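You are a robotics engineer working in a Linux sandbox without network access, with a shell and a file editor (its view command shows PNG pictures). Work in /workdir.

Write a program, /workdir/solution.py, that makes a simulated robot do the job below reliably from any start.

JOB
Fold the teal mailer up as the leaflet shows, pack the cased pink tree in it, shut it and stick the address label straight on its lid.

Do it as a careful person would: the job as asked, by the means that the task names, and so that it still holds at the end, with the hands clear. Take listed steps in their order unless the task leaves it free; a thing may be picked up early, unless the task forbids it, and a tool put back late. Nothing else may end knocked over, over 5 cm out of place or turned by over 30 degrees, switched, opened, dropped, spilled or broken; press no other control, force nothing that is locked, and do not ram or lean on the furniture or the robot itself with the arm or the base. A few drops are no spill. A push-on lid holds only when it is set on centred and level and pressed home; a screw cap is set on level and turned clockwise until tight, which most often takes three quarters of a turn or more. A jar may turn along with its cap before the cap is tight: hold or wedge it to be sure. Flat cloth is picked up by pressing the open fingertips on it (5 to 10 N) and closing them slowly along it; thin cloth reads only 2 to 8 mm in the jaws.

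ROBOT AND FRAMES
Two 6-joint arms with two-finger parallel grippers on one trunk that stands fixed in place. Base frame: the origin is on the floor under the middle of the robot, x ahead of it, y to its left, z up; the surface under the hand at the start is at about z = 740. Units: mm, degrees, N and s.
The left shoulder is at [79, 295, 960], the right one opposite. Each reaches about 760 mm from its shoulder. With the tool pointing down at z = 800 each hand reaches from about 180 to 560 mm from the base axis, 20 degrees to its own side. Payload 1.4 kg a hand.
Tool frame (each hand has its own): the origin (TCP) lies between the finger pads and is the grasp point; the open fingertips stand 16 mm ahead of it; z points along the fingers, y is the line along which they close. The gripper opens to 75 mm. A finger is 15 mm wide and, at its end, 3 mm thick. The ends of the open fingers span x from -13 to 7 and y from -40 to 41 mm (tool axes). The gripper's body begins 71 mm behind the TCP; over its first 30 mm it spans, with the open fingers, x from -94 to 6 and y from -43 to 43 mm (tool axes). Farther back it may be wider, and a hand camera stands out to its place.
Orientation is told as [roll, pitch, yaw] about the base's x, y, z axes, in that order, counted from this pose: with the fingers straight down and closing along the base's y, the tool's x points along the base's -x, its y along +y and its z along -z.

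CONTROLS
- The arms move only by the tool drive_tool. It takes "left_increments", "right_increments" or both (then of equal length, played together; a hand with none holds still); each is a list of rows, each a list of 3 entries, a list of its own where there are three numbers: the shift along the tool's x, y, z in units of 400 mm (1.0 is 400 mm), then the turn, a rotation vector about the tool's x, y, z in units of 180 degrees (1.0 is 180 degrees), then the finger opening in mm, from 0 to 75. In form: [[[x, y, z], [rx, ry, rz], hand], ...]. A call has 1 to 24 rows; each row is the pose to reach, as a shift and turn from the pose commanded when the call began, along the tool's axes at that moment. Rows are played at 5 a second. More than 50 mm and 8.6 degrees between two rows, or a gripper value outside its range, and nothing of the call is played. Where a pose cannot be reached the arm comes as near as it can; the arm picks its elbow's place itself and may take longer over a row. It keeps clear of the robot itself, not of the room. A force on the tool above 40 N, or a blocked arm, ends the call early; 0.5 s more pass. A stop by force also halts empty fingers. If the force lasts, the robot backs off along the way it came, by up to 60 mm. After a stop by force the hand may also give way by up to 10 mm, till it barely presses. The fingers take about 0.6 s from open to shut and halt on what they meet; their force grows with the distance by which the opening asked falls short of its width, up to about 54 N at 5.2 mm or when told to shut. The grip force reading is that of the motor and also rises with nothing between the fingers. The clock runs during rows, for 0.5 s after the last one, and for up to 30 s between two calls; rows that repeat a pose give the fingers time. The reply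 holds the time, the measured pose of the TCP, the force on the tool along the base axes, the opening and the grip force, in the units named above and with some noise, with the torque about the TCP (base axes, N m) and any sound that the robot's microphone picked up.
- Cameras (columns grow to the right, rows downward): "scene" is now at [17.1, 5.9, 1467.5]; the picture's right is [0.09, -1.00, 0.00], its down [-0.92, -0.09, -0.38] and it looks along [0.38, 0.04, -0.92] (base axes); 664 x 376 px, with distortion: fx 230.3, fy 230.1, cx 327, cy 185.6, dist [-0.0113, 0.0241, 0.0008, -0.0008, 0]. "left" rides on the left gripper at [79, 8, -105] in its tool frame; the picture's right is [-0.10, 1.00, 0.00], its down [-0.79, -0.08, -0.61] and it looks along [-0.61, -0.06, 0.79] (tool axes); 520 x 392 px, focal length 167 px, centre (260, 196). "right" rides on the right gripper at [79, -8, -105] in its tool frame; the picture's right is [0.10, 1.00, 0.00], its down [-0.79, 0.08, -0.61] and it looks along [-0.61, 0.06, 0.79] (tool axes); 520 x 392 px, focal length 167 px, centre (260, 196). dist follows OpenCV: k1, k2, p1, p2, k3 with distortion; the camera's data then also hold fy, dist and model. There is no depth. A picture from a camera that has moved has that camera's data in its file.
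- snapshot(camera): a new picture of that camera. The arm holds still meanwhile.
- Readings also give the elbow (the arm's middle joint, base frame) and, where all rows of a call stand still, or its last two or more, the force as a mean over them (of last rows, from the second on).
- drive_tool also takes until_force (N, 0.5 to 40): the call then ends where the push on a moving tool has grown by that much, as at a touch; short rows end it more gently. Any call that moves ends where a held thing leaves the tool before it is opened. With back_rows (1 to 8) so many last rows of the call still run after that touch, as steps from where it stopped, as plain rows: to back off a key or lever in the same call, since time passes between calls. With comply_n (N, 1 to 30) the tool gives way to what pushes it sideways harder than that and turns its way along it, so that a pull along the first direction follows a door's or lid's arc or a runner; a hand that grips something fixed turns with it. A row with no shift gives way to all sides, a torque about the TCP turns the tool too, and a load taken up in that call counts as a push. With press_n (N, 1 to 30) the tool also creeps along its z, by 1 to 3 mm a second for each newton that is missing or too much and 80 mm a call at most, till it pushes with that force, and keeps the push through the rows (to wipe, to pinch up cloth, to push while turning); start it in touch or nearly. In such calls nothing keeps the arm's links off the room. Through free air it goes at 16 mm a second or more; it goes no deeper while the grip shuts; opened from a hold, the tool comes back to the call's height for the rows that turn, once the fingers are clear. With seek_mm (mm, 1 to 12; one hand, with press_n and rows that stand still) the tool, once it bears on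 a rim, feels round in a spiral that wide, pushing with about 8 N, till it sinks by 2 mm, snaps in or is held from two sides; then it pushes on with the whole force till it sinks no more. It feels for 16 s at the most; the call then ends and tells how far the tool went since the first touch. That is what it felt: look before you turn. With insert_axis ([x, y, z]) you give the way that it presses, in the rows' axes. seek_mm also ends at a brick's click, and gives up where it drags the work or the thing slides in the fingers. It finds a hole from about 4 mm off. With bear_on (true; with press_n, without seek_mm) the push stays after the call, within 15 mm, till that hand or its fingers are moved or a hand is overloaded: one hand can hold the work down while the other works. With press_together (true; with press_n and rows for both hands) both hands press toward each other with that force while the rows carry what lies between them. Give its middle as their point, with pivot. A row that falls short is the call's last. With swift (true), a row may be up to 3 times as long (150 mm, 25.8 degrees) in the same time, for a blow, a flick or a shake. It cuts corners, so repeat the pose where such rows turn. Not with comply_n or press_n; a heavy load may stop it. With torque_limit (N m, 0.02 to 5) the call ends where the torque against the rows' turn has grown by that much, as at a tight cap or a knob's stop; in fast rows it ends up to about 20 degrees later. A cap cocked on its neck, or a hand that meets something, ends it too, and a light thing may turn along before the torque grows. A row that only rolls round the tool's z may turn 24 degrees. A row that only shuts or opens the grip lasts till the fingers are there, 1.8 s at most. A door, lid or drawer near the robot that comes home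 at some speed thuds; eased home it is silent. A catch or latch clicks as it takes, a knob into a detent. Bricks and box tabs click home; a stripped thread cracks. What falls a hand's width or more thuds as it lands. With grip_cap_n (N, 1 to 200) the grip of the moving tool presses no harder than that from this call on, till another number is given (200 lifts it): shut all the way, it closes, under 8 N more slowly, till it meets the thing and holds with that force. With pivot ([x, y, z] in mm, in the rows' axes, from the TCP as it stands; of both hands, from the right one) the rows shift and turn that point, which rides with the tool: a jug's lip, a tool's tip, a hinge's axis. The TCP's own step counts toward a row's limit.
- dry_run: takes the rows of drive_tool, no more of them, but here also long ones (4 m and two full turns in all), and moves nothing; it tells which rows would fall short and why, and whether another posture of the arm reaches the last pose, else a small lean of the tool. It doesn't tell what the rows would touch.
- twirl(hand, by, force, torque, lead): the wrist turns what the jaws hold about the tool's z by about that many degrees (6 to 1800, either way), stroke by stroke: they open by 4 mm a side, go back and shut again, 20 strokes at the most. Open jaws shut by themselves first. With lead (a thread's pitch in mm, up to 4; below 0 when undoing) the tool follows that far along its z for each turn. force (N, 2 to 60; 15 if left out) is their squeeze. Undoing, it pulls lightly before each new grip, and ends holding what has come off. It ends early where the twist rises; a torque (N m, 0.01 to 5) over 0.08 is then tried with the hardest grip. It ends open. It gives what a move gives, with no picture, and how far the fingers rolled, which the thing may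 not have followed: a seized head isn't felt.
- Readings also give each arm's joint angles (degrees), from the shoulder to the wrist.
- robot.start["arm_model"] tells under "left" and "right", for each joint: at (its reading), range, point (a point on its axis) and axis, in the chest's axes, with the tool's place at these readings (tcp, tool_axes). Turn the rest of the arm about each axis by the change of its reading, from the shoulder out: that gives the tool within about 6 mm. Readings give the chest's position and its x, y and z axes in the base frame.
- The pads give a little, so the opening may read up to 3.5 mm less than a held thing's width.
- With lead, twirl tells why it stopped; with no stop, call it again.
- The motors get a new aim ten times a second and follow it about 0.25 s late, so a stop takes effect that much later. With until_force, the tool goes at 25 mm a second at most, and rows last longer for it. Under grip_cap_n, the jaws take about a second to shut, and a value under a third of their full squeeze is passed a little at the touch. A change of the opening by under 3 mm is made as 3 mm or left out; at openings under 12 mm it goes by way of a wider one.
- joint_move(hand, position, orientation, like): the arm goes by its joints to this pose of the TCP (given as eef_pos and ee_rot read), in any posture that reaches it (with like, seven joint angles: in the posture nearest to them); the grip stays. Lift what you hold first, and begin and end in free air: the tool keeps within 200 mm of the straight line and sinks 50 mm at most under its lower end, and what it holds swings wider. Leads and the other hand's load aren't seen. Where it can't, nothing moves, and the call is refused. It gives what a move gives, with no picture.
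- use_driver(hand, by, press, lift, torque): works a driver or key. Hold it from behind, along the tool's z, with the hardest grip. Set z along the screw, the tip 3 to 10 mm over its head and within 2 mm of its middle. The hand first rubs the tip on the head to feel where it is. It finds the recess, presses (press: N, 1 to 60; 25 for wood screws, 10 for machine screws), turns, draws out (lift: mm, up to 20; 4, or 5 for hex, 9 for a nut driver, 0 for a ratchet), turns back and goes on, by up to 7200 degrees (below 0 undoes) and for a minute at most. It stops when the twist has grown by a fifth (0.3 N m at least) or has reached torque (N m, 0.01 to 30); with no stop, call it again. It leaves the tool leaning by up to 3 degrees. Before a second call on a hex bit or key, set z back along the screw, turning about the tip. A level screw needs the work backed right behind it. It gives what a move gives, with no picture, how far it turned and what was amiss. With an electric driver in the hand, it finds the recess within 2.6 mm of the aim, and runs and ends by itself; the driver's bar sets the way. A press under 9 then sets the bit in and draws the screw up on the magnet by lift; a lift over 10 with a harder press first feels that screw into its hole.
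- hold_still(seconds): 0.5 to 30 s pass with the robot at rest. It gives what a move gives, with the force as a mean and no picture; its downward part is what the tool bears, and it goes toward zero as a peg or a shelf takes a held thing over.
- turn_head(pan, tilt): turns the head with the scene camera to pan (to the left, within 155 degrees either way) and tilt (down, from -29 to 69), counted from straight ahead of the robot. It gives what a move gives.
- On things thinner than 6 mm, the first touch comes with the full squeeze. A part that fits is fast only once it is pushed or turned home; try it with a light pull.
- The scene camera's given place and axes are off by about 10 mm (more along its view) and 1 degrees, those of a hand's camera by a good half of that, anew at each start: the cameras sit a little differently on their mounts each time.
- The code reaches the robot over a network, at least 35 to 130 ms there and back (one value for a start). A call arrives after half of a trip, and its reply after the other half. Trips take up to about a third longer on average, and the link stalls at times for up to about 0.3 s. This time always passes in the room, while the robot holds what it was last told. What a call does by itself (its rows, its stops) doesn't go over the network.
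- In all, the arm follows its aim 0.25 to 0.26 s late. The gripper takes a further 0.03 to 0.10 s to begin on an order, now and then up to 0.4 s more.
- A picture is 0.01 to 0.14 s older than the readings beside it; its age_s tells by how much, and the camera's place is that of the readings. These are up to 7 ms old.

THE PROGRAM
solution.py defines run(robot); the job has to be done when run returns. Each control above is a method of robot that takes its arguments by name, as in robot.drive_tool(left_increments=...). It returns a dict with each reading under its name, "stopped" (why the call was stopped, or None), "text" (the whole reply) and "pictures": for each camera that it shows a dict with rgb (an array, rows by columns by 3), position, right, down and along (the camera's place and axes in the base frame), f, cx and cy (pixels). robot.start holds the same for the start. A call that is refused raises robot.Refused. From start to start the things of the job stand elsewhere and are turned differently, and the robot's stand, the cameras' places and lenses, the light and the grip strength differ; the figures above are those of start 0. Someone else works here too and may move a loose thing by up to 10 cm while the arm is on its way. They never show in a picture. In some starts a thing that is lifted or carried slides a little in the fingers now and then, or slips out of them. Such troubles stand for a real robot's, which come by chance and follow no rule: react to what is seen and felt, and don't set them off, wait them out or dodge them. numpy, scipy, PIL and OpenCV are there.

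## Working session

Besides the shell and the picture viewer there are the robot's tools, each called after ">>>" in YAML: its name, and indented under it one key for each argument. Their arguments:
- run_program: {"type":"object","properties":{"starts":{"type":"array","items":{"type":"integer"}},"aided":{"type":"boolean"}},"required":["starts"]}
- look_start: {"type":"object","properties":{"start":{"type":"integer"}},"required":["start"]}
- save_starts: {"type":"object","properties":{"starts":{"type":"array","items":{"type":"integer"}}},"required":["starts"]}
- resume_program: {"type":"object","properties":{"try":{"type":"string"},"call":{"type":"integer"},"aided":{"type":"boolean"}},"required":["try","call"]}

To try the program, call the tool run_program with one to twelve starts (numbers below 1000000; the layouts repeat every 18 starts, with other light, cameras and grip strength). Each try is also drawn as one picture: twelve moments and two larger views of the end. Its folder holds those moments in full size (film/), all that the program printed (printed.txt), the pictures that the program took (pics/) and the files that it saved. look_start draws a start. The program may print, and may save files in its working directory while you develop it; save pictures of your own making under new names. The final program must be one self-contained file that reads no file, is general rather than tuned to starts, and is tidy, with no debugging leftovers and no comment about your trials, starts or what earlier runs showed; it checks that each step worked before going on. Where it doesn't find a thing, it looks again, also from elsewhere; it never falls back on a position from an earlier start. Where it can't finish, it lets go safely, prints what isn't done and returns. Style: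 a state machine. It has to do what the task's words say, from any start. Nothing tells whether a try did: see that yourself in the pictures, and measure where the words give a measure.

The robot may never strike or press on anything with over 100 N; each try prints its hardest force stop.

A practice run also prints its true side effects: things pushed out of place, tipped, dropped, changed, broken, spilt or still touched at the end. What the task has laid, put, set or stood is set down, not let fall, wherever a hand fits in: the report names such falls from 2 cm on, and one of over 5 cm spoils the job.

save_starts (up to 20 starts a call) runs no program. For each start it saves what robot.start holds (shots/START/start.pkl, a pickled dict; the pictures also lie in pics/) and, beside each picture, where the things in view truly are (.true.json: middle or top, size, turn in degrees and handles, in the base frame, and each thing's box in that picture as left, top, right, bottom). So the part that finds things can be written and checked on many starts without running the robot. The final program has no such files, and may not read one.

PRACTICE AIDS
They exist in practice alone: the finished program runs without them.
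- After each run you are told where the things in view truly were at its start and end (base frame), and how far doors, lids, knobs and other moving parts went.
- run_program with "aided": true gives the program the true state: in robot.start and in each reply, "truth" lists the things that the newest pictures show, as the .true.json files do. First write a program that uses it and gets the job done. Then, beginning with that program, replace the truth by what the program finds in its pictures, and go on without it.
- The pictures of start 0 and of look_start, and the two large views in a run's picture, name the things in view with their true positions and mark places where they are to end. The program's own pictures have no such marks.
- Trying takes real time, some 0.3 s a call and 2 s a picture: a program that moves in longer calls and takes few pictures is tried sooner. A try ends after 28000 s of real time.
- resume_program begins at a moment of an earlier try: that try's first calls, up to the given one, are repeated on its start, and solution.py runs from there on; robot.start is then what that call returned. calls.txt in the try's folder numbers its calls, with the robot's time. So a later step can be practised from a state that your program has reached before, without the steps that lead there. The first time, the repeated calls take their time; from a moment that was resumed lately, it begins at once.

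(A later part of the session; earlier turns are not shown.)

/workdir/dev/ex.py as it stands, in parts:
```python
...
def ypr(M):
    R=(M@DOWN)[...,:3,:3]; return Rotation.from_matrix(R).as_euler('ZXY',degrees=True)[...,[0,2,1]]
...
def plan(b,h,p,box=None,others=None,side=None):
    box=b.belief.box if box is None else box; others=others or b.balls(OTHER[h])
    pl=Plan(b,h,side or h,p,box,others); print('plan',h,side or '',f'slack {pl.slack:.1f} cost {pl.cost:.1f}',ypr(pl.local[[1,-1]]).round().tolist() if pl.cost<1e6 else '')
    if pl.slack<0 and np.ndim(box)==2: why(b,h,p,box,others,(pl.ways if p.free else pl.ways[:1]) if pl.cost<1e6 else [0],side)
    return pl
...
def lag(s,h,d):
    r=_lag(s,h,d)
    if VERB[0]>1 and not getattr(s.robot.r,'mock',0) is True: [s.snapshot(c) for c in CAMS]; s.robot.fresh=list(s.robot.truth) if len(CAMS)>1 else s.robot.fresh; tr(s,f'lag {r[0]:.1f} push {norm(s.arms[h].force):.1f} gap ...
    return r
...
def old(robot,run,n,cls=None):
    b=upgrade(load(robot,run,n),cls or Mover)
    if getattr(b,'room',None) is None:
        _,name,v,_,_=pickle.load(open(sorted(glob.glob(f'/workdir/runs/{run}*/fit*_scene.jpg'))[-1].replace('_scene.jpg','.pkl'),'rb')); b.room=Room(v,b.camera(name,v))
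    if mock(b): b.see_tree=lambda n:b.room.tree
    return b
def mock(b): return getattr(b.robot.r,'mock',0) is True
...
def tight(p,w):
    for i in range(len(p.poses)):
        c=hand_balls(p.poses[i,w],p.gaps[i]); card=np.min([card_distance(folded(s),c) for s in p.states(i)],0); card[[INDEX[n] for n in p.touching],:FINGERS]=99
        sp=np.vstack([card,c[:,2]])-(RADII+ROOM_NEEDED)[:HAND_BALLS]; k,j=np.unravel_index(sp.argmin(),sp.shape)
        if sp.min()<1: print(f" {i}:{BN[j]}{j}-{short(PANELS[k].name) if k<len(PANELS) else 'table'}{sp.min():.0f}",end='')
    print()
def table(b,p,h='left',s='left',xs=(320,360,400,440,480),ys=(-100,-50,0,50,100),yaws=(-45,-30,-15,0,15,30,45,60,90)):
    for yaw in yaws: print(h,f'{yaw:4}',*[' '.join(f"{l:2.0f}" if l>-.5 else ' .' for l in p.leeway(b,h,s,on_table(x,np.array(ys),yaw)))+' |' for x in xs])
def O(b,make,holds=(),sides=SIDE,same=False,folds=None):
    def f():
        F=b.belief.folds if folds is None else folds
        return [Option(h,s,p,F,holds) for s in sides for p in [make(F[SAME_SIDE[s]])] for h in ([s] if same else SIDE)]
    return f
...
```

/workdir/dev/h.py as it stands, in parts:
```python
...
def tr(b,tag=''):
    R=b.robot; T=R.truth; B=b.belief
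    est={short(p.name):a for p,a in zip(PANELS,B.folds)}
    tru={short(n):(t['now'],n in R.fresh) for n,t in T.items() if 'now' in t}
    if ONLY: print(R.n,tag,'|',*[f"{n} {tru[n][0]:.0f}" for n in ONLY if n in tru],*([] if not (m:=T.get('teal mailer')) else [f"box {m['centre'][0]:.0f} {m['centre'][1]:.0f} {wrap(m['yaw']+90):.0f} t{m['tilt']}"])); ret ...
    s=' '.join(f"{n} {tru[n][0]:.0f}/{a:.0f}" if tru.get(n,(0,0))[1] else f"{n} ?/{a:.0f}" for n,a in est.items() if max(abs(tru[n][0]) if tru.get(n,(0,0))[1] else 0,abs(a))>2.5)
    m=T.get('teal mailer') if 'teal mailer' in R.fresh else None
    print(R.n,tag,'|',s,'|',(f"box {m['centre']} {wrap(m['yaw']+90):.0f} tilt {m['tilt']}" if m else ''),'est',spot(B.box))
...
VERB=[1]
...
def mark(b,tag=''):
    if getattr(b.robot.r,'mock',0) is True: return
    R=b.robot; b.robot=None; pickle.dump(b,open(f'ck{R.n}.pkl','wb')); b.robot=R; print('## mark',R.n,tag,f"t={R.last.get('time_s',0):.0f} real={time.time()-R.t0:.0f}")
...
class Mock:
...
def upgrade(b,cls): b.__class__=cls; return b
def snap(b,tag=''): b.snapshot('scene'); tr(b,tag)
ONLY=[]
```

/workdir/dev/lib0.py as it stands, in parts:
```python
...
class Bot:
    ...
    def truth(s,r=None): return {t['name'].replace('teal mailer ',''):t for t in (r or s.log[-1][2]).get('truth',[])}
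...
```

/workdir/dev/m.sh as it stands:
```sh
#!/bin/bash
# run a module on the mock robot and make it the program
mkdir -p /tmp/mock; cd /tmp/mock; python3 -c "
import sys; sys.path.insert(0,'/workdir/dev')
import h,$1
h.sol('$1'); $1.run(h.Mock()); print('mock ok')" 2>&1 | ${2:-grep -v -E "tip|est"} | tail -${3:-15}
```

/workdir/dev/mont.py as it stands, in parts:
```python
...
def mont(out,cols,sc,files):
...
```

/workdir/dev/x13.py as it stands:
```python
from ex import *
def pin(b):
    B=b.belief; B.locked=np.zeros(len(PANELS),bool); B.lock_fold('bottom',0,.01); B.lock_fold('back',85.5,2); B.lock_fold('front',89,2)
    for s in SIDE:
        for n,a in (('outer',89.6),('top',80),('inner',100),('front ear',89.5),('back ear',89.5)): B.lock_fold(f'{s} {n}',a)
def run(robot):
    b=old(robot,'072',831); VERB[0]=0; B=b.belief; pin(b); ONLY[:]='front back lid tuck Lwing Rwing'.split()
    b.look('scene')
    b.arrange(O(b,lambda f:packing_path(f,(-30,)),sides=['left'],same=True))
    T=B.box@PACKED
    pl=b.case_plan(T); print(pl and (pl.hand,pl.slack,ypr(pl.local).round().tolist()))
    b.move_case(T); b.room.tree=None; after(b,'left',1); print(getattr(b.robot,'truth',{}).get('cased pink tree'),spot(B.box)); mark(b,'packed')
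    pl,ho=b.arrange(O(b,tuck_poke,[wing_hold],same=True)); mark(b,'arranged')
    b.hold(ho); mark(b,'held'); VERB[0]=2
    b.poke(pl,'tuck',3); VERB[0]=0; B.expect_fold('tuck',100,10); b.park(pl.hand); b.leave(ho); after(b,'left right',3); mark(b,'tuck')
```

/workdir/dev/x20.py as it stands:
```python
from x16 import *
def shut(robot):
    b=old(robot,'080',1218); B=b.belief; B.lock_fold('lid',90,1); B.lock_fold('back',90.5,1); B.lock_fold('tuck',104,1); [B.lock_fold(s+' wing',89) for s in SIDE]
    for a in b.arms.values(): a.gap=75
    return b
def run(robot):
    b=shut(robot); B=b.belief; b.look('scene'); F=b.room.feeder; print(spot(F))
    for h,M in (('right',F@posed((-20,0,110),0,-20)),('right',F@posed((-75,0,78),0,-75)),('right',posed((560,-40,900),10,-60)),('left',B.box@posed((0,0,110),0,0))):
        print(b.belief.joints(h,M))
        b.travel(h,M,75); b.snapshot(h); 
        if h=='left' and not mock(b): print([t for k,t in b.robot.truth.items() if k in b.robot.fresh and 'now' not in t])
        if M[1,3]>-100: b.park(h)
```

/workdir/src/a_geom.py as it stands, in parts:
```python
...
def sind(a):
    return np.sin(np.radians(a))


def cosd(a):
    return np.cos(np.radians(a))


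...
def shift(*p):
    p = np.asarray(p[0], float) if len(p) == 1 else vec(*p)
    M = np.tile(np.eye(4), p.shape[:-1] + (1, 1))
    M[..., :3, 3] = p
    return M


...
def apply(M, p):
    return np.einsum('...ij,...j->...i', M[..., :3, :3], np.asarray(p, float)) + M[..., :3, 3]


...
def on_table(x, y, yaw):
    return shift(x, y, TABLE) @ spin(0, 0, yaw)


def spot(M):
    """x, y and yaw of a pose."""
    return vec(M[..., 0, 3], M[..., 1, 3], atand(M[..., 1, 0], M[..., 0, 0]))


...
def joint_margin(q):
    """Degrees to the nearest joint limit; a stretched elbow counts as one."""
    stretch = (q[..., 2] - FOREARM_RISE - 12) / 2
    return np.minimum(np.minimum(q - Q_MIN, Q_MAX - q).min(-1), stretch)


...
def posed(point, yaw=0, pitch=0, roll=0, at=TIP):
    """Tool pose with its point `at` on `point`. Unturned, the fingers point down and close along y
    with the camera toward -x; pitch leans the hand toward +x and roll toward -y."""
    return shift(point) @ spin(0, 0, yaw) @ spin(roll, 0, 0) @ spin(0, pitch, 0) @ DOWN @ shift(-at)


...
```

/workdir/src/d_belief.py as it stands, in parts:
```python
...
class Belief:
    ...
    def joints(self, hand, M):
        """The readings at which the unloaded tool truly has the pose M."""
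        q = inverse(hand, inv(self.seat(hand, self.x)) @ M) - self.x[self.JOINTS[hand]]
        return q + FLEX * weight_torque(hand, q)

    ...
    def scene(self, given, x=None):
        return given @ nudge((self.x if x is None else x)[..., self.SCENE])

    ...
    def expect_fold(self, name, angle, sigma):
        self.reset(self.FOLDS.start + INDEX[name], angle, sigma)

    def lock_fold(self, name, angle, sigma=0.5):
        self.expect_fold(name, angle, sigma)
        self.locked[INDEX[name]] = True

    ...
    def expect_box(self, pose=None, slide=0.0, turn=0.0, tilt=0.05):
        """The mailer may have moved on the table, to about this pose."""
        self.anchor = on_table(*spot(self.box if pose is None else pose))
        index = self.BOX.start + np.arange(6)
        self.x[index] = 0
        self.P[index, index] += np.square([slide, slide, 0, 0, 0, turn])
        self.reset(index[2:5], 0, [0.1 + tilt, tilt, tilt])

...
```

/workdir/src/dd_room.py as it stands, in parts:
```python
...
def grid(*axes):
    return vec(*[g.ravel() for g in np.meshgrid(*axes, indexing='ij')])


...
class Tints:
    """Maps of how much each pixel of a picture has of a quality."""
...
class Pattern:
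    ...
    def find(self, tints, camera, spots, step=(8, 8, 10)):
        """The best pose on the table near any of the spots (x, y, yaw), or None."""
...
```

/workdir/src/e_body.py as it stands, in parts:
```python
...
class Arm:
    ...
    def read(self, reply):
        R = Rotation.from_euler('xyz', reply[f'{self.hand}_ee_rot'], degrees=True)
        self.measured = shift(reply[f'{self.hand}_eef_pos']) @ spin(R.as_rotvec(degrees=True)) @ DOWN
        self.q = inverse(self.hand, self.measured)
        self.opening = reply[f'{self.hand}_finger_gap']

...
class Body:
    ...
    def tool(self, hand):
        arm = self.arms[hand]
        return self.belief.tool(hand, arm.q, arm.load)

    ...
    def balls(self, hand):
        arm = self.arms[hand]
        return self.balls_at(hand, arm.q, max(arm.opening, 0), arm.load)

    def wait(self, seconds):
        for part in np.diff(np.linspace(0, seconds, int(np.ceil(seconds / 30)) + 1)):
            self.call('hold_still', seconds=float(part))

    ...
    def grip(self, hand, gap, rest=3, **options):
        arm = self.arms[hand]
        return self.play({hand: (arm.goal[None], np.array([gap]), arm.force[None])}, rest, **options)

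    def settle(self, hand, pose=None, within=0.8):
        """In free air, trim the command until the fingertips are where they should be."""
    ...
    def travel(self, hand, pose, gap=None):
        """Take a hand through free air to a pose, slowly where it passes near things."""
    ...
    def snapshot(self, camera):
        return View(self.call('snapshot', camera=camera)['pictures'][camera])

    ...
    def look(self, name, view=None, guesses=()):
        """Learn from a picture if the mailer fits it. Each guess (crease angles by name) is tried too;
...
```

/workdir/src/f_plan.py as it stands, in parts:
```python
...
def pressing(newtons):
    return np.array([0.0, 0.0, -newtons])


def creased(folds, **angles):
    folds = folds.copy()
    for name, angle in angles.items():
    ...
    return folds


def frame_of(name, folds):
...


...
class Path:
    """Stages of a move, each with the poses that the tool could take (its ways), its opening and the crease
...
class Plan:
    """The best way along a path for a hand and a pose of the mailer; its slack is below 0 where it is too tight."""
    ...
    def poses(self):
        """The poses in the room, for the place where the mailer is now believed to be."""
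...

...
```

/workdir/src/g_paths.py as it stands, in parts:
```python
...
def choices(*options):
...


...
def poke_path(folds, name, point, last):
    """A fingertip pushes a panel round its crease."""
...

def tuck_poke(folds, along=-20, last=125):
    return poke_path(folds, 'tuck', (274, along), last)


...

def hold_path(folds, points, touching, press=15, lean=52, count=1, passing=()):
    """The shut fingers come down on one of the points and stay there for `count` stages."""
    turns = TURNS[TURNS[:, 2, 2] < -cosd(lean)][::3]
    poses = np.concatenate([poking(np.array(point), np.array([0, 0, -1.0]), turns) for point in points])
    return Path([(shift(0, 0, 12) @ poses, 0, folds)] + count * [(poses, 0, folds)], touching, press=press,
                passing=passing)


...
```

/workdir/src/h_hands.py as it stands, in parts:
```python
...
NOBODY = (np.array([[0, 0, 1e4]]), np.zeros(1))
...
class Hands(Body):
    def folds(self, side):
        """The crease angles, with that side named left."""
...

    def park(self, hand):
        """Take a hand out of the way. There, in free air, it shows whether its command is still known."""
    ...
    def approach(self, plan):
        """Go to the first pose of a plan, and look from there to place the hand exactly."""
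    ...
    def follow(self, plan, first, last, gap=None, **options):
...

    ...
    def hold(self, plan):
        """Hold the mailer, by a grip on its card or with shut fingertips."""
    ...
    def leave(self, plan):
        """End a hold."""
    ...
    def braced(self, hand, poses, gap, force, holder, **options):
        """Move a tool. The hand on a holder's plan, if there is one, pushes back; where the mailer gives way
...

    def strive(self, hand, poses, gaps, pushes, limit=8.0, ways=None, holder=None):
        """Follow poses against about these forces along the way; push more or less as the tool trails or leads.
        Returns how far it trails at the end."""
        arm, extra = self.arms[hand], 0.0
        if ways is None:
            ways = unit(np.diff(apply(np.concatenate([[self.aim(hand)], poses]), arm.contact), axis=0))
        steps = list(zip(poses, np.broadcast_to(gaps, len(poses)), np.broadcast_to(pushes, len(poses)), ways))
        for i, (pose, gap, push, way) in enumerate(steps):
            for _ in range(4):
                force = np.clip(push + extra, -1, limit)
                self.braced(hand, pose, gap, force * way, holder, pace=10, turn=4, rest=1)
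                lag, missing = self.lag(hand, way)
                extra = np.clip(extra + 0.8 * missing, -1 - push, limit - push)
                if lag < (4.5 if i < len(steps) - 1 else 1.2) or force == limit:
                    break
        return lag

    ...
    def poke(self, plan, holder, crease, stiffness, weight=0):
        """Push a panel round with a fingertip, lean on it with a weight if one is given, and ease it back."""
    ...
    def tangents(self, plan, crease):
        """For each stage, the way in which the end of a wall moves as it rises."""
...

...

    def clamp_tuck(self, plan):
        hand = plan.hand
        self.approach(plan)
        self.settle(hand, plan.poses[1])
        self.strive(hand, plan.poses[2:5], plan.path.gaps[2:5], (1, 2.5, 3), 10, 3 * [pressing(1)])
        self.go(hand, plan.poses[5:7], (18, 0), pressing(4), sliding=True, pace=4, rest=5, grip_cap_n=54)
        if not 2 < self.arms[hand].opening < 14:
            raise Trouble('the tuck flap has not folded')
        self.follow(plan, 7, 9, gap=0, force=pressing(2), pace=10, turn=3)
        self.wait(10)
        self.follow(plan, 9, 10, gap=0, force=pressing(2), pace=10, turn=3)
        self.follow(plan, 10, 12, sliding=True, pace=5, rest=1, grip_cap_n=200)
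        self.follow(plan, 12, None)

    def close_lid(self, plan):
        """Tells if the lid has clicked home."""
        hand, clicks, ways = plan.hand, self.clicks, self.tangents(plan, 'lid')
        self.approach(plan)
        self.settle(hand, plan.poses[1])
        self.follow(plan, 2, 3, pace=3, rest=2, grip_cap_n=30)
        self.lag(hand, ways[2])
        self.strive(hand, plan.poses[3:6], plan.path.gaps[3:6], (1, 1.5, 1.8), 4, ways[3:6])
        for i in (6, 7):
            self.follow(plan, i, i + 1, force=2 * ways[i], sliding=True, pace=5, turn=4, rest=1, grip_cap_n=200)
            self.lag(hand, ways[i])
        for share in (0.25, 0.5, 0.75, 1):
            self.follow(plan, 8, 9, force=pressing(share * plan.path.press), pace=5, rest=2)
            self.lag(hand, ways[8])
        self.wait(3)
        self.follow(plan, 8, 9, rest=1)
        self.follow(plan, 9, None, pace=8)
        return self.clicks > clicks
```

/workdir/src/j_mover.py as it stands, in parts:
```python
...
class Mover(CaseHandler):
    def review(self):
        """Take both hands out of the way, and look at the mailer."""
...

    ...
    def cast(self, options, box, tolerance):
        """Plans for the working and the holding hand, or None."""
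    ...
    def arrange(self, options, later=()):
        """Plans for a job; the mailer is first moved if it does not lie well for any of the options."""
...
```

View /workdir/w/a.png

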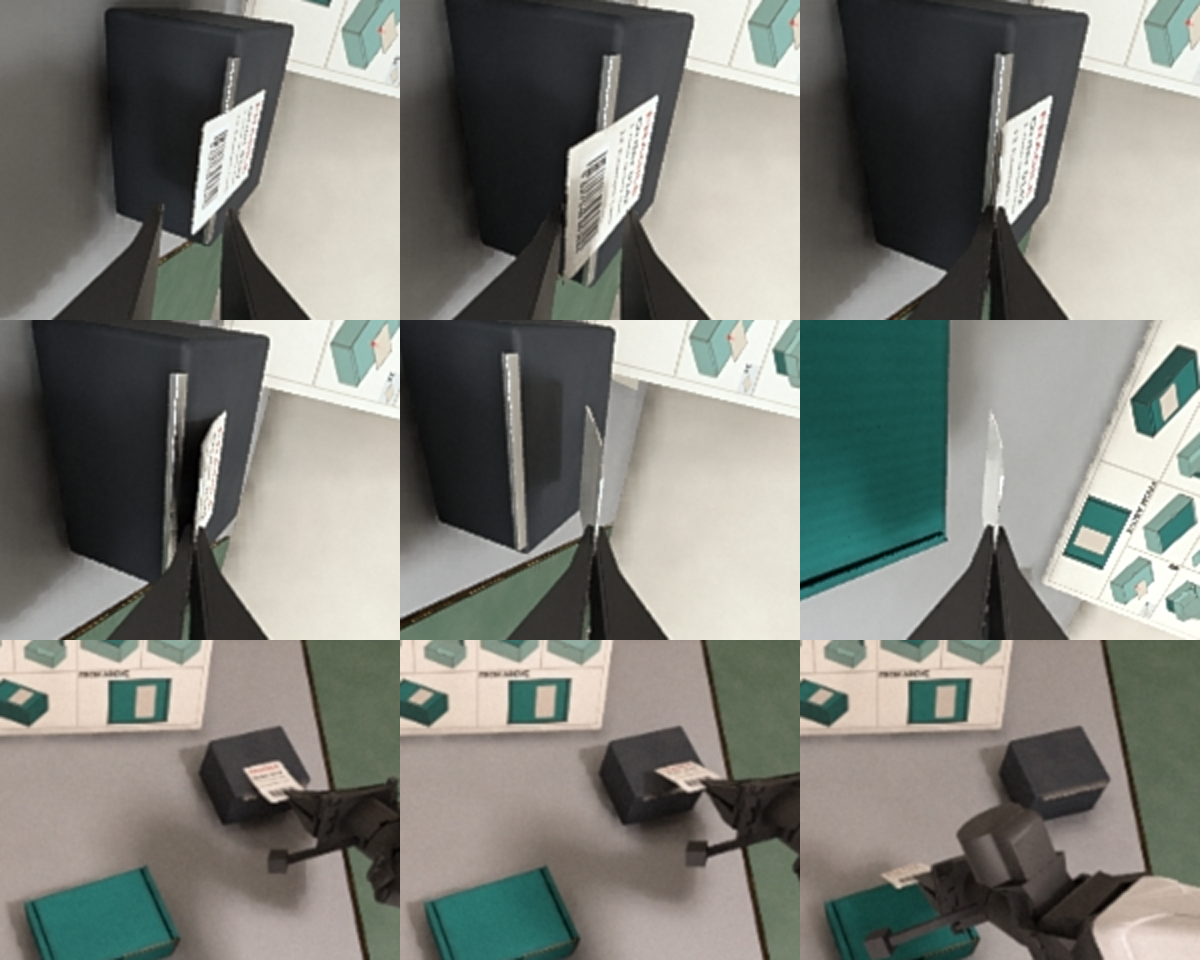

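```bash
cd /workdir; cat > src/k_label.py <<'E'
from j_mover import *

# ---------------------------------------------------------------------------
# The address label
# ---------------------------------------------------------------------------

STUCK = shift(2, -15, WALL)   # the label on the lid, where the leaflet draws it
NIP = -27.0                   # the fingertips hold the label up to here, from its middle
FREE = LABEL[0] / 2 - NIP
DROOP = 5


def label_path(folds, origin=None):
    """The fingers nip the end that overhangs the feeder, one above and one below. On the lid the free end
    touches first; the hand swings down round it, and then draws its lower finger out."""
    flip, pitch, slant, slope = choices((1, -1), (-30, -15, 0, 15, 30), (25, 33, 41, 50, 58), (28, 36, 45))

    def nip(x, z, tilt, above=0):
        return posed(vec(x, 0, z), 90 * flip, pitch, -flip * (90 - tilt)) @ shift(0, flip * above, 0)

    def swing(angle, height=0):
        return STUCK @ nip(NIP + FREE * (1 - cosd(angle)), FREE * sind(angle) + height, slope)

    taking = [] if origin is None else [(origin @ nip(NIP - 40, 6, slant), 26, folds), (origin @ nip(NIP, 0, slant), 26, folds),
                                        (origin @ nip(NIP - 25, 75, slant), 0, folds)]
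    steep = slope + DROOP
    return Path(taking + [(pose, 0, folds) for pose in (swing(steep, 45), swing(steep, 5), swing(steep),
                                                        swing(steep * 2 / 3), swing(steep / 3), swing(4))]
                + [(STUCK @ nip(NIP - back, z, slope, 6), 12, folds) for back, z in ((0, 5), (28, 4), (45, 25))],
                ('lid', 'front', 'tuck'), bias=slant / 15 + slope / 15 + abs(pitch) / 30)


def dab_path(folds):
    """Two fingertips press the label down, bit by bit from its far end."""
    yaw, pitch = choices((0, 180), np.arange(-45, 46, 9))
    return Path([(STUCK @ posed((x, 0, z), yaw, pitch), 28, folds) for x in np.linspace(35, -35, 6) for z in (12, 0)],
                ['lid'], bias=abs(pitch) / 15, press=7)


class Labeller(Mover):
    def label_plan(self):
        feeder, box = self.room.feeder, self.belief.box
        path, self.room.feeder = label_path(self.belief.folds, inv(box) @ feeder @ shift(0, 0, LABEL_HEIGHT)), None
        plans = [Plan(self, hand, 'left', path, box, self.balls(OTHER[hand])) for hand in SIDE]
        self.room.feeder = feeder
        return min((plan for plan in plans if plan.slack > -2), key=lambda plan: plan.cost, default=None)

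    def see_label(self, hand):
        """Look at the feeder from above."""
        views = self.room.feeder @ posed((-10, 0, 135), *choices(range(-90, 91, 15), (-20, 0, 20)))
        self.travel(hand, views[joint_margin(self.belief.joints(hand, views)).argmax()], 75)
        view = self.snapshot(hand)
        near = spot(self.room.feeder) + grid(*2 * [np.arange(-40, 41, 8)], np.arange(-20, 21, 10))
        tints, camera = Tints(view), self.camera(hand, view)
        found = FEEDER.find(tints, camera, near)
        return None if found is None else LABEL_ON_FEEDER.find(tints, camera, spot(found)[None], (4, 4, 4))

    def lay_label(self, plan):
        hand, other = plan.hand, OTHER[plan.hand]
        self.travel(hand, plan.poses[3])
        self.look(hand)
        self.settle(hand, plan.poses[4])
        self.follow(plan, 5, 9, pace=4, rest=1)
        self.lag(hand, pressing(1))
        path = hold_path(self.belief.folds, apply(STUCK, grid((10, 22), [0], [0])), ['lid'], press=6)
        pin = Plan(self, other, 'left', path, self.belief.box, tuple(np.concatenate(part) for part in zip(*plan.balls()[8:])))
        if pin.slack > -2:
            self.hold(pin)
        self.lag(hand, pressing(1))
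        self.follow(plan, 9, 10, sliding=True, rest=2, grip_cap_n=200)
        self.lag(hand, pressing(1))
        for i in (10, 11):
            self.follow(plan, i, i + 1, sliding=True, pace=4, rest=1)
            self.lag(hand, pressing(1))
        self.park(hand)
        if pin.slack > -2:
            self.leave(pin)
        self.park(other)

    def dab(self, plan):
        self.approach(plan)
        for up, down in zip(plan.poses[::2], plan.poses[1::2]):
            self.go(plan.hand, [up, down, down], force=np.outer((0, 0, 1), pressing(plan.path.press)), pace=8, rest=2)
            self.go(plan.hand, [down, up], pace=8)
E
cat > dev/x22.py <<'E'
from x20 import *
from k_label import *
import ex
def lab(b,t,cams=('scene',)):
    for c in cams: b.snapshot(c)
    if not mock(b): l=b.robot.truth['address label']; print(b.robot.n,t,l['centre'],l['yaw'],l['tilt'],l['foot_top_z'],b.robot.truth['teal mailer lid']['centre'],b.robot.truth['teal mailer lid']['now'])
def run(robot):
    b=old(robot,'084',1242,Labeller); B=b.belief; VERB[0]=0; ONLY[:]=['lid']; pl=b.label_plan(); h=pl.hand; print(h,pl.slack,ypr(pl.local[[1,5]]).round().tolist())
    Labeller.lag=lambda s,h,d: lab(s,f'tip {apply(inv(B.box@STUCK)@s.tool(h),TIP)} gap {s.arms[h].opening}',(h,'scene'))
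    b.lay_label(pl); lab(b,'laid'); mark(b,'laid')
    pl,_=b.cast(O(b,dab_path,sides=['left'])(),B.box,-2); print(pl.hand,ypr(pl.local[1]))
    b.dab(pl); b.go(pl.hand,shift(0,0,50)@b.aim(pl.hand)); lab(b,'dabbed',(pl.hand,)); b.park(pl.hand); lab(b,'end'); mark(b,'end')
E
dev/m.sh x22 "grep -v est" 8
```

```text
right 0.4727787290001402 [[-94.0, 15.0, 65.0], [-90.0, 15.0, 45.0]]
right [-0.  0.  0.]
mock ok
```

```bash
cd /workdir; python3 - <<'E'
p='src/k_label.py'; s=open(p).read()
s=s.replace('''    def lay_label(self, plan):''','''    def take_label(self, plan):
        hand = plan.hand
        self.travel(hand, plan.poses[0], plan.path.gaps[0])
        self.settle(hand)
        self.follow(plan, 1, 2, pace=6, rest=1)
        self.grip(hand, 0, rest=4, grip_cap_n=20)
        self.follow(plan, 2, 3, sliding=True, pace=5)

    def lay_label(self, plan):''')
open(p,'w').write(s)
p='dev/x22.py'; s=open(p).read()
s=s.replace("b=old(robot,'084',1242,Labeller); B=b.belief; VERB[0]=0; ONLY[:]=['lid']; pl=b.label_plan();","b=upgrade(shut(robot),Labeller); B=b.belief; VERB[0]=0; ONLY[:]=['lid']; b.review(); F=b.see_label('right'); b.room.feeder=b.room.feeder if mock(b) else F; pl=b.label_plan(); b.take_label(pl); mark(b,'taken');")
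open(p,'w').write(s)
E
dev/m.sh x22 "grep -v est" 8
```

```text
  MOCK clear right [126.4  -4.3  61.   88.6 502.9]
  MOCK clear right [126.4  -4.3  69.9  88.6 502.9]
right 14.195085671032658 [[87.0, -0.0, -65.0], [90.0, -0.0, -45.0]]
right [-0.  0.  0.]
mock ok
```

>>> resume_program:
  try: "080_start8"
  call: 1218
  aided: true

```text
start 8: the program ran to its end; ended at 2108 s after 72 calls; force stops 0; side effects: none; picture: runs/085_start8/film.png
truly, at the start (base frame, mm): teal mailer middle [401.0, 14.0, 741.0], turned -96.0 degrees; cased pink tree middle [578.0, 191.0, 760.0], turned 142.0 degrees; teal mailer inside top [405.0, 14.0, 743.0], turned -96.0 degrees; address label middle [566.0, -280.0, 815.0], turned -73.0 degrees; orange carnelian tree middle [371.0, 485.0, 772.0], turned -90.0 degrees; yellow citrine tree middle [406.0, 425.0, 772.0], turned -90.0 degrees; purple amethyst tree middle [451.0, 485.0, 772.0], turned -90.0 degrees; blue sodalite tree middle [486.0, 425.0, 772.0], turned -90.0 degrees; stepped side middle [483.0, 551.0, 850.0], turned -90.0 degrees; stepped side middle [483.0, 599.0, 850.0], turned -90.0 degrees; slotted block middle [484.0, 575.0, 750.0], turned -90.0 degrees; green aventurine tree middle [536.0, 485.0, 772.0], turned -90.0 degrees; new roller middle [531.0, -750.0, 766.0], turned -90.0 degrees; roller cradle middle [531.0, -745.0, 752.0], turned -90.0 degrees; red garnet tree middle [571.0, 425.0, 772.0], turned -90.0 degrees; teal mailer left inner wall middle [421.0, 195.0, 741.0], turned to 0.0 degrees (shut 90.0, open 0.0)
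truly, at the end (base frame, mm): teal mailer middle [317.0, -41.0, 741.0], turned -72.0 degrees; address label middle [329.0, -51.0, 832.0], turned -72.0 degrees; orange carnelian tree middle [371.0, 485.0, 772.0], turned -90.0 degrees; yellow citrine tree middle [406.0, 425.0, 772.0], turned -90.0 degrees; purple amethyst tree middle [451.0, 485.0, 772.0], turned -90.0 degrees; blue sodalite tree middle [486.0, 425.0, 772.0], turned -90.0 degrees; stepped side middle [483.0, 551.0, 850.0], turned -90.0 degrees; stepped side middle [483.0, 599.0, 850.0], turned -90.0 degrees; green aventurine tree middle [536.0, 485.0, 772.0], turned -90.0 degrees; slotted block middle [484.0, 575.0, 750.0], turned -90.0 degrees; red garnet tree middle [571.0, 425.0, 772.0], turned -90.0 degrees; teal mailer right wall top middle [344.0, -122.0, 800.0], turned to 80.5 degrees (shut 90.0, open 0.0); teal mailer right outer wall middle [345.0, -125.0, 771.0], turned to 89.6 degrees (shut 90.0, open 0.0); teal mailer right inner wall middle [343.0, -118.0, 772.0], turned to 98.7 degrees (shut 90.0, open 0.0); teal mailer tuck flap middle [271.0, -56.0, 834.0], turned to 103.4 degrees (shut 90.0, open 0.0); label feeder middle [604.0, -269.0, 777.0], turned -73.0 degrees
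truly, parts that move: teal mailer left inner wall turns from 90 (shut) to 0 (open) degrees: 0 at the start, 0 to 100 on the way, 100 at the end; teal mailer right wall top turns from 90 (shut) to 0 (open) degrees: 80.5 at the start, 80.5 to 80.5 on the way, 80.5 at the end; teal mailer right outer wall turns from 90 (shut) to 0 (open) degrees: 89.6 at the start, 89.6 to 89.6 on the way, 89.6 at the end; teal mailer right inner wall turns from 90 (shut) to 0 (open) degrees: 98.7 at the start, 98.7 to 98.7 on the way, 98.7 at the end; teal mailer back wall turns from 90 (shut) to 0 (open) degrees: 91.3 at the start, 91.3 to 91.3 on the way, 91.3 at the end; teal mailer lid turns from 90 (shut) to 0 (open) degrees: 89.7 at the start, 57.7 to 91.9 on the way, 57.7 at the end; teal mailer front wall turns from 90 (shut) to 0 (open) degrees: 89.5 at the start, 89.4 to 89.5 on the way, 89.4 at the end; teal mailer left wall top turns from 90 (shut) to 0 (open) degrees: 79.1 at the start, 79.1 to 79.2 on the way, 79.2 at the end
## mark 1230 taken t=2026 real=23
right 0.16986816398528504 [[-93.0, 15.0, 65.0], [-90.0, 15.0, 45.0]]
1239 tip [-24.6  -2.7   8.6] gap 0.4 [351.0, -43.0, 811.0] -70.0 1 [800.0, 821.0] [344.0, -31.0, 799.0] 89.3
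   fit 1242 left 0.42 103
1252 tip [-24.7  -2.3   8.6] gap 0.4 [351.0, -43.0, 811.0] -70.0 1 [800.0, 821.0] [344.0, -31.0, 799.0] 89.3
1255 tip [-28.4  -2.8   3.8] gap 12.4 [347.0, -44.0, 804.0] -70.0 3 [797.0, 811.0] [342.0, -31.0, 796.0] 91.8
1258 tip [-53.5  -3.4   5.8] gap 12.4 [345.0, -45.0, 799.0] -70.0 3 [797.0, 801.0] [342.0, -31.0, 796.0] 91.8
1261 tip [-75.2  -3.2  22.3] gap 12.4 [345.0, -45.0, 799.0] -70.0 3 [797.0, 801.0] [342.0, -31.0, 796.0] 91.8
1265 laid [355.0, -41.0, 832.0] -70.0 31 [809.0, 855.0] [350.0, -29.0, 829.0] 57.7
## mark 1265 laid t=2071 real=129
right [-0.  0.  0.]
   fit 1268 right 0.22 64
1288 dabbed [329.0, -51.0, 832.0] -72.0 31 [809.0, 855.0] [325.0, -38.0, 829.0] 57.7
1290 end [329.0, -51.0, 832.0] -72.0 31 [809.0, 855.0] [325.0, -38.0, 829.0] 57.7
## mark 1290 end t=2107 real=188
```

```bash
cd /workdir; python3 - <<'E'
import cv2,glob,numpy as np,sys
sys.path.insert(0,'dev'); from mont import mont
R=sorted(glob.glob('runs/*'))[-1]; fs=sorted(glob.glob(R+'/pics/*right.png'))[-6:]; sc=sorted(glob.glob(R+'/pics/*scene.png'))[-3:]
mont('w/a.png',3,2,[cv2.imread(f)[80:240,160:360] for f in fs]+[cv2.imread(f)[90:250,270:470] for f in sc])
E
```

```text
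(no output)
```

View /workdir/w/a.png

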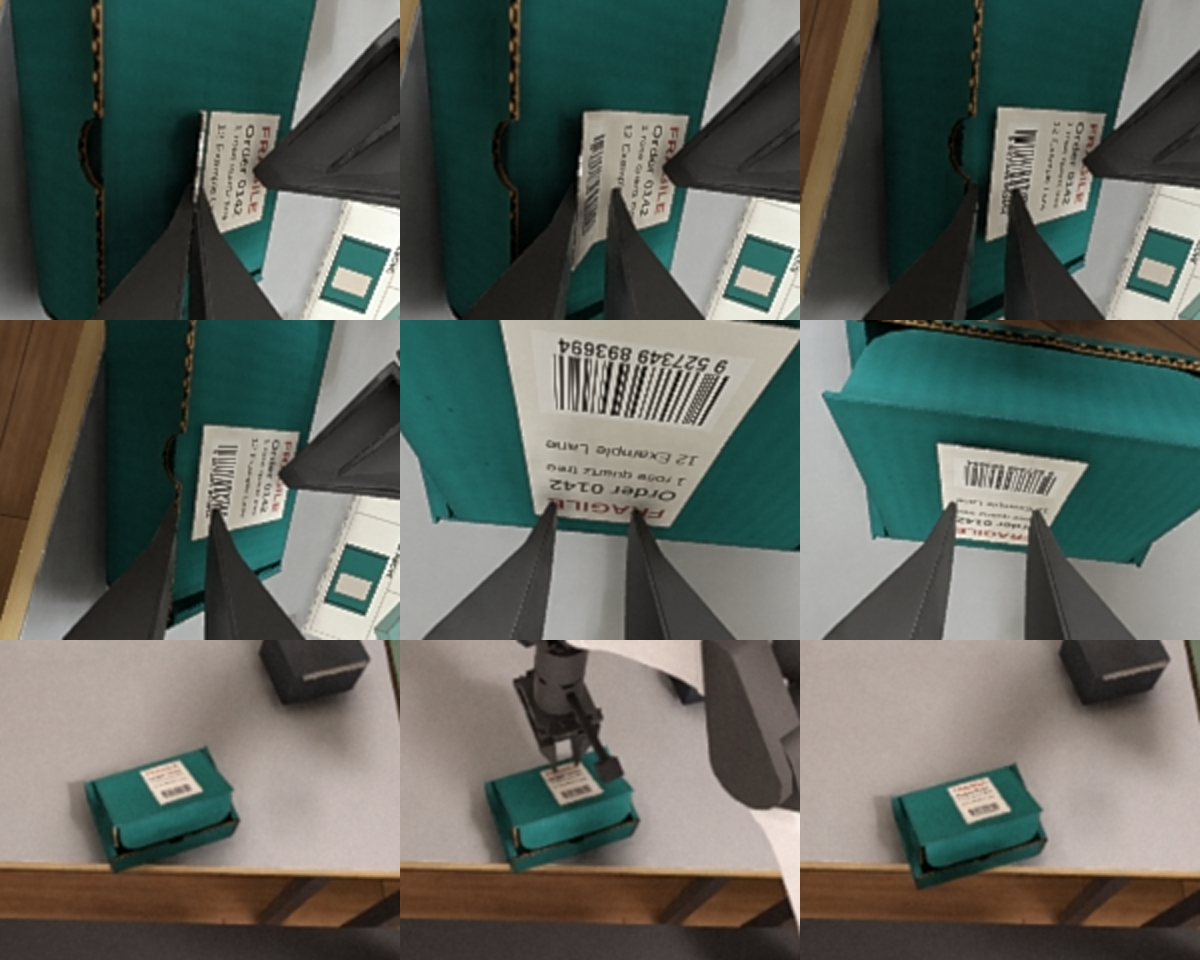

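```bash
cd /workdir; cp src/g_paths.py w/g_paths_clamp.py; cp src/h_hands.py w/h_hands_clamp.py; python3 - <<'E'
p='src/g_paths.py'; s=open(p).read()
a=s.index("def tuck_poke("); b=s.index("def hold_path")
s=s[:a]+'''def tuck_poke(folds, last=116):
    """The tuck flap and the wings are bent no more than needed: their spring against the walls keeps the lid shut."""
    return poke_path(folds, 'tuck', (274, -20), last)


def wing_poke(folds, last=122):
    """The push is near the lid's hinge, where it bends the wing rather than the lid."""
    return poke_path(folds, 'left wing', (171, 119), last)


@renewable
def lid_close(folds):
    """One finger goes down behind the lid while the other draws the tuck flap in. Held so, the lid is turned
    until the flap is behind the front wall; the finger on the lid then presses it home."""
    along, flip, pitch = choices((-35, -10, 15), (1, -1), (-40, -28, -15, -3, 12))

    def stage(depth, gap, clear, lean, lid, tuck):
        state = creased(folds, lid=lid, tuck=tuck)
        pose = posed(vec(231.5 - depth, along, -clear), -90 * flip, pitch, -flip * (90 + lean), HEEL)
        return frame_of('lid', state) @ pose @ shift(0, -0.52 * gap * flip, 0), gap, state

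    def drawn(tuck, lid, clear=0, lean=20, reach=30):
        """The front fingertip is on the flap, `reach` from its crease."""
        across = CARD / 2 * (1 - cosd(tuck)) + reach * sind(tuck) + clear
        depth = across * sind(lean) / cosd(lean) - reach * cosd(tuck) - CARD / 2 * sind(tuck)
        return stage(depth, across / cosd(lean) / 1.04, clear, lean, lid, tuck)

    lid, tuck = folds[INDEX['lid']], folds[INDEX['tuck']]
    touch = drawn(tuck, lid, 4)
    return Path([(touch[0] @ shift(0, 0, -back), *touch[1:]) for back in (60, 10)]
                + [drawn(tuck + share * (116 - tuck), lid, clear) for share, clear in ((0.35, 4), (0.7, 3), (1, 0))]
                + [drawn(116, angle) for angle in np.linspace(lid, 69, 6)[1:]]
                + [stage(*rest) for rest in ((23, 44, 0, 42, 72, 100), (23, 62, 0, 70, 76, 99), (23, 64, 0, 84, 90, 90),
                                             (23, 64, 45, 84, 90, 90))],
                ('lid', 'tuck'), bias=abs(pitch) / 40 + abs(along) / 30, contact=PAD, snug=2, press=10)


'''+s[b:]
open(p,'w').write(s)
p='src/h_hands.py'; s=open(p).read()
a=s.index("    def clamp_tuck(self")
s=s[:a]+'''    def close_lid(self, plan):
        hand, gaps, ways = plan.hand, plan.path.gaps, self.tangents(plan, 'lid')
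        inward = np.cross(ways, self.belief.box[:3, 1]) * -1
        self.approach(plan)
        self.settle(hand, plan.poses[1])
        self.strive(hand, plan.poses[2:5], gaps[2:5], (2, 3.5, 4.5), 9, inward[2:5])
        for i, push in zip(range(5, 10), (3.5, 2.8, 2, 1.2, 0.8)):
            self.strive(hand, plan.poses[i:i + 1], gaps[i], 1.3, 5, ways[i:i + 1], bias=push * inward[i])
        for i in (10, 11):
            self.follow(plan, i, i + 1, force=2.5 * ways[i], sliding=True, pace=5, turn=4, rest=1)
            self.lag(hand, ways[i])
        for share in (0.4, 1):
            self.follow(plan, 12, 13, force=pressing(share * plan.path.press), pace=5, rest=2)
            self.lag(hand, ways[12])
        self.wait(10)
        self.follow(plan, 12, 13, rest=1)
        self.follow(plan, 13, None, pace=5)
'''
s=s.replace("ways=None, holder=None):","ways=None, holder=None, bias=0):").replace("self.braced(hand, pose, gap, force * way, holder,","self.braced(hand, pose, gap, force * way + bias, holder,")
open(p,'w').write(s)
E
cat > dev/x23.py <<'E'
from x13 import *
from k_label import *
def wings(b,s,F=None): return O(b,wing_poke,[front_hold],same=True,sides=[s],folds=F)
def run(robot):
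    b=old(robot,'075',946,Labeller); VERB[0]=0; B=b.belief; pin(b); ONLY[:]='back lid tuck Lwing Rwing'.split(); B.expect_fold('tuck',74,3); b.look('scene')
    for s in SIDE:
        pl,ho=b.arrange(wings(b,s),[wings(b,OTHER[s])()] if s=='left' else []); VERB[0]=2
        b.hold(ho)
        b.poke(pl,ho,'left wing',3); VERB[0]=0; B.expect_fold(f'{s} wing',70,3); B.expect_fold('lid',2,3); b.park(pl.hand); b.leave(ho); B.expect_box(None,3,2); b.review(); tr(b,'wing'); print(spot(B.box),B.folds[1:5]); mark(b,s)
    pl,ho=b.arrange(O(b,lid_close,same=True)); mark(b,'arranged'); VERB[0]=2
    b.close_lid(pl); VERB[0]=0; B.lock_fold('lid',90,2); b.park(pl.hand); snap(b,'end'); mark(b,'shut')
E
cat > dev/t39.py <<'E'
from x23 import *
b=old(Mock(),'075',946); B=b.belief; pin(b); B.expect_fold('tuck',74,3); F=creased(B.folds,left_wing=70,right_wing=70)
p=lid_close(F); print(p.gaps.round(),(p.slack.min(0)>=0).sum()); tight(p,3)
table(b,p,xs=(340,360,380,400,420,440),yaws=(-15,0,15,30,45,60))
pl=Plan(b,'left','left',p,on_table(380,0,30),NOBODY); w=b.tangents(pl,'lid'); print(w[[2,9]],-np.cross(w,B.box[:3,1])[[2,9]])
E
cd /tmp/mock; python3 /workdir/dev/t39.py; cd /workdir; dev/m.sh x23 "grep -v est" 12
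```

```text
[35. 35. 36. 35. 30. 30. 30. 30. 30. 30. 44. 62. 64. 64.] 30

left  -15  .  .  .  .  . |  .  .  .  .  . |  .  .  .  .  . |  .  .  .  .  . |  .  .  .  .  . |  .  .  .  .  . |
left    0  .  .  .  .  . |  .  .  .  .  . |  .  .  .  .  . |  .  .  .  .  . |  .  .  .  .  . |  .  .  .  .  . |
left   15 -0  2  2  2  1 |  2  4  5  5  1 |  4  6  6  1  . |  .  1  .  .  . |  .  .  .  .  . |  .  .  .  .  . |
left   30  2  5  5  6  5 |  8  8  9  7  7 | 10 11 13 15 15 | 11 13 16 15 15 | 14 13 15 15 11 |  8 12 13 13  6 |
left   45  3  2  1  3  1 | 10 11 11 11 11 | 15 14 16 18 17 | 19 24 24 23 23 | 21 25 25 25 24 | 22 25 26 25 25 |
left   60 -0  2  2  8  8 |  4  8 12 12 12 |  8 18 17 22 22 |  8 17 26 25 25 | 12 20 26 33 33 | 10 22 28 33 32 |
[[-1.  -0.2  0.1]
 [-0.4 -0.1 -0.9]] [[ 0.1  0.   1. ]
 [-0.9 -0.2  0.4]]
 use left left 3 [[60.0, 50.0, -10.0], [60.0, 50.0, -10.0]] hold [-59.6  50.   35.3] [ 90. -34.  -1.] 4 at [356.9 -19.9  10.9]
981 wing |
[356.9 -19.9  10.9] [85.  85.5  2.  74. ]
 use right right 2 [[-75.0, 40.0, 10.0], [-75.0, 40.0, 10.0]] hold [-62.   38.   35.2] [-90. -24.   5.] 18 at [356.9 -19.9  10.9]
1016 wing |
[356.9 -19.9  10.9] [85.  85.5  2.  74. ]
 use left left 7 [[-90.0, -40.0, -23.0], [-90.0, -40.0, 1.0]] at [356.9 -19.9  10.9]
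1046 end |
mock ok
```

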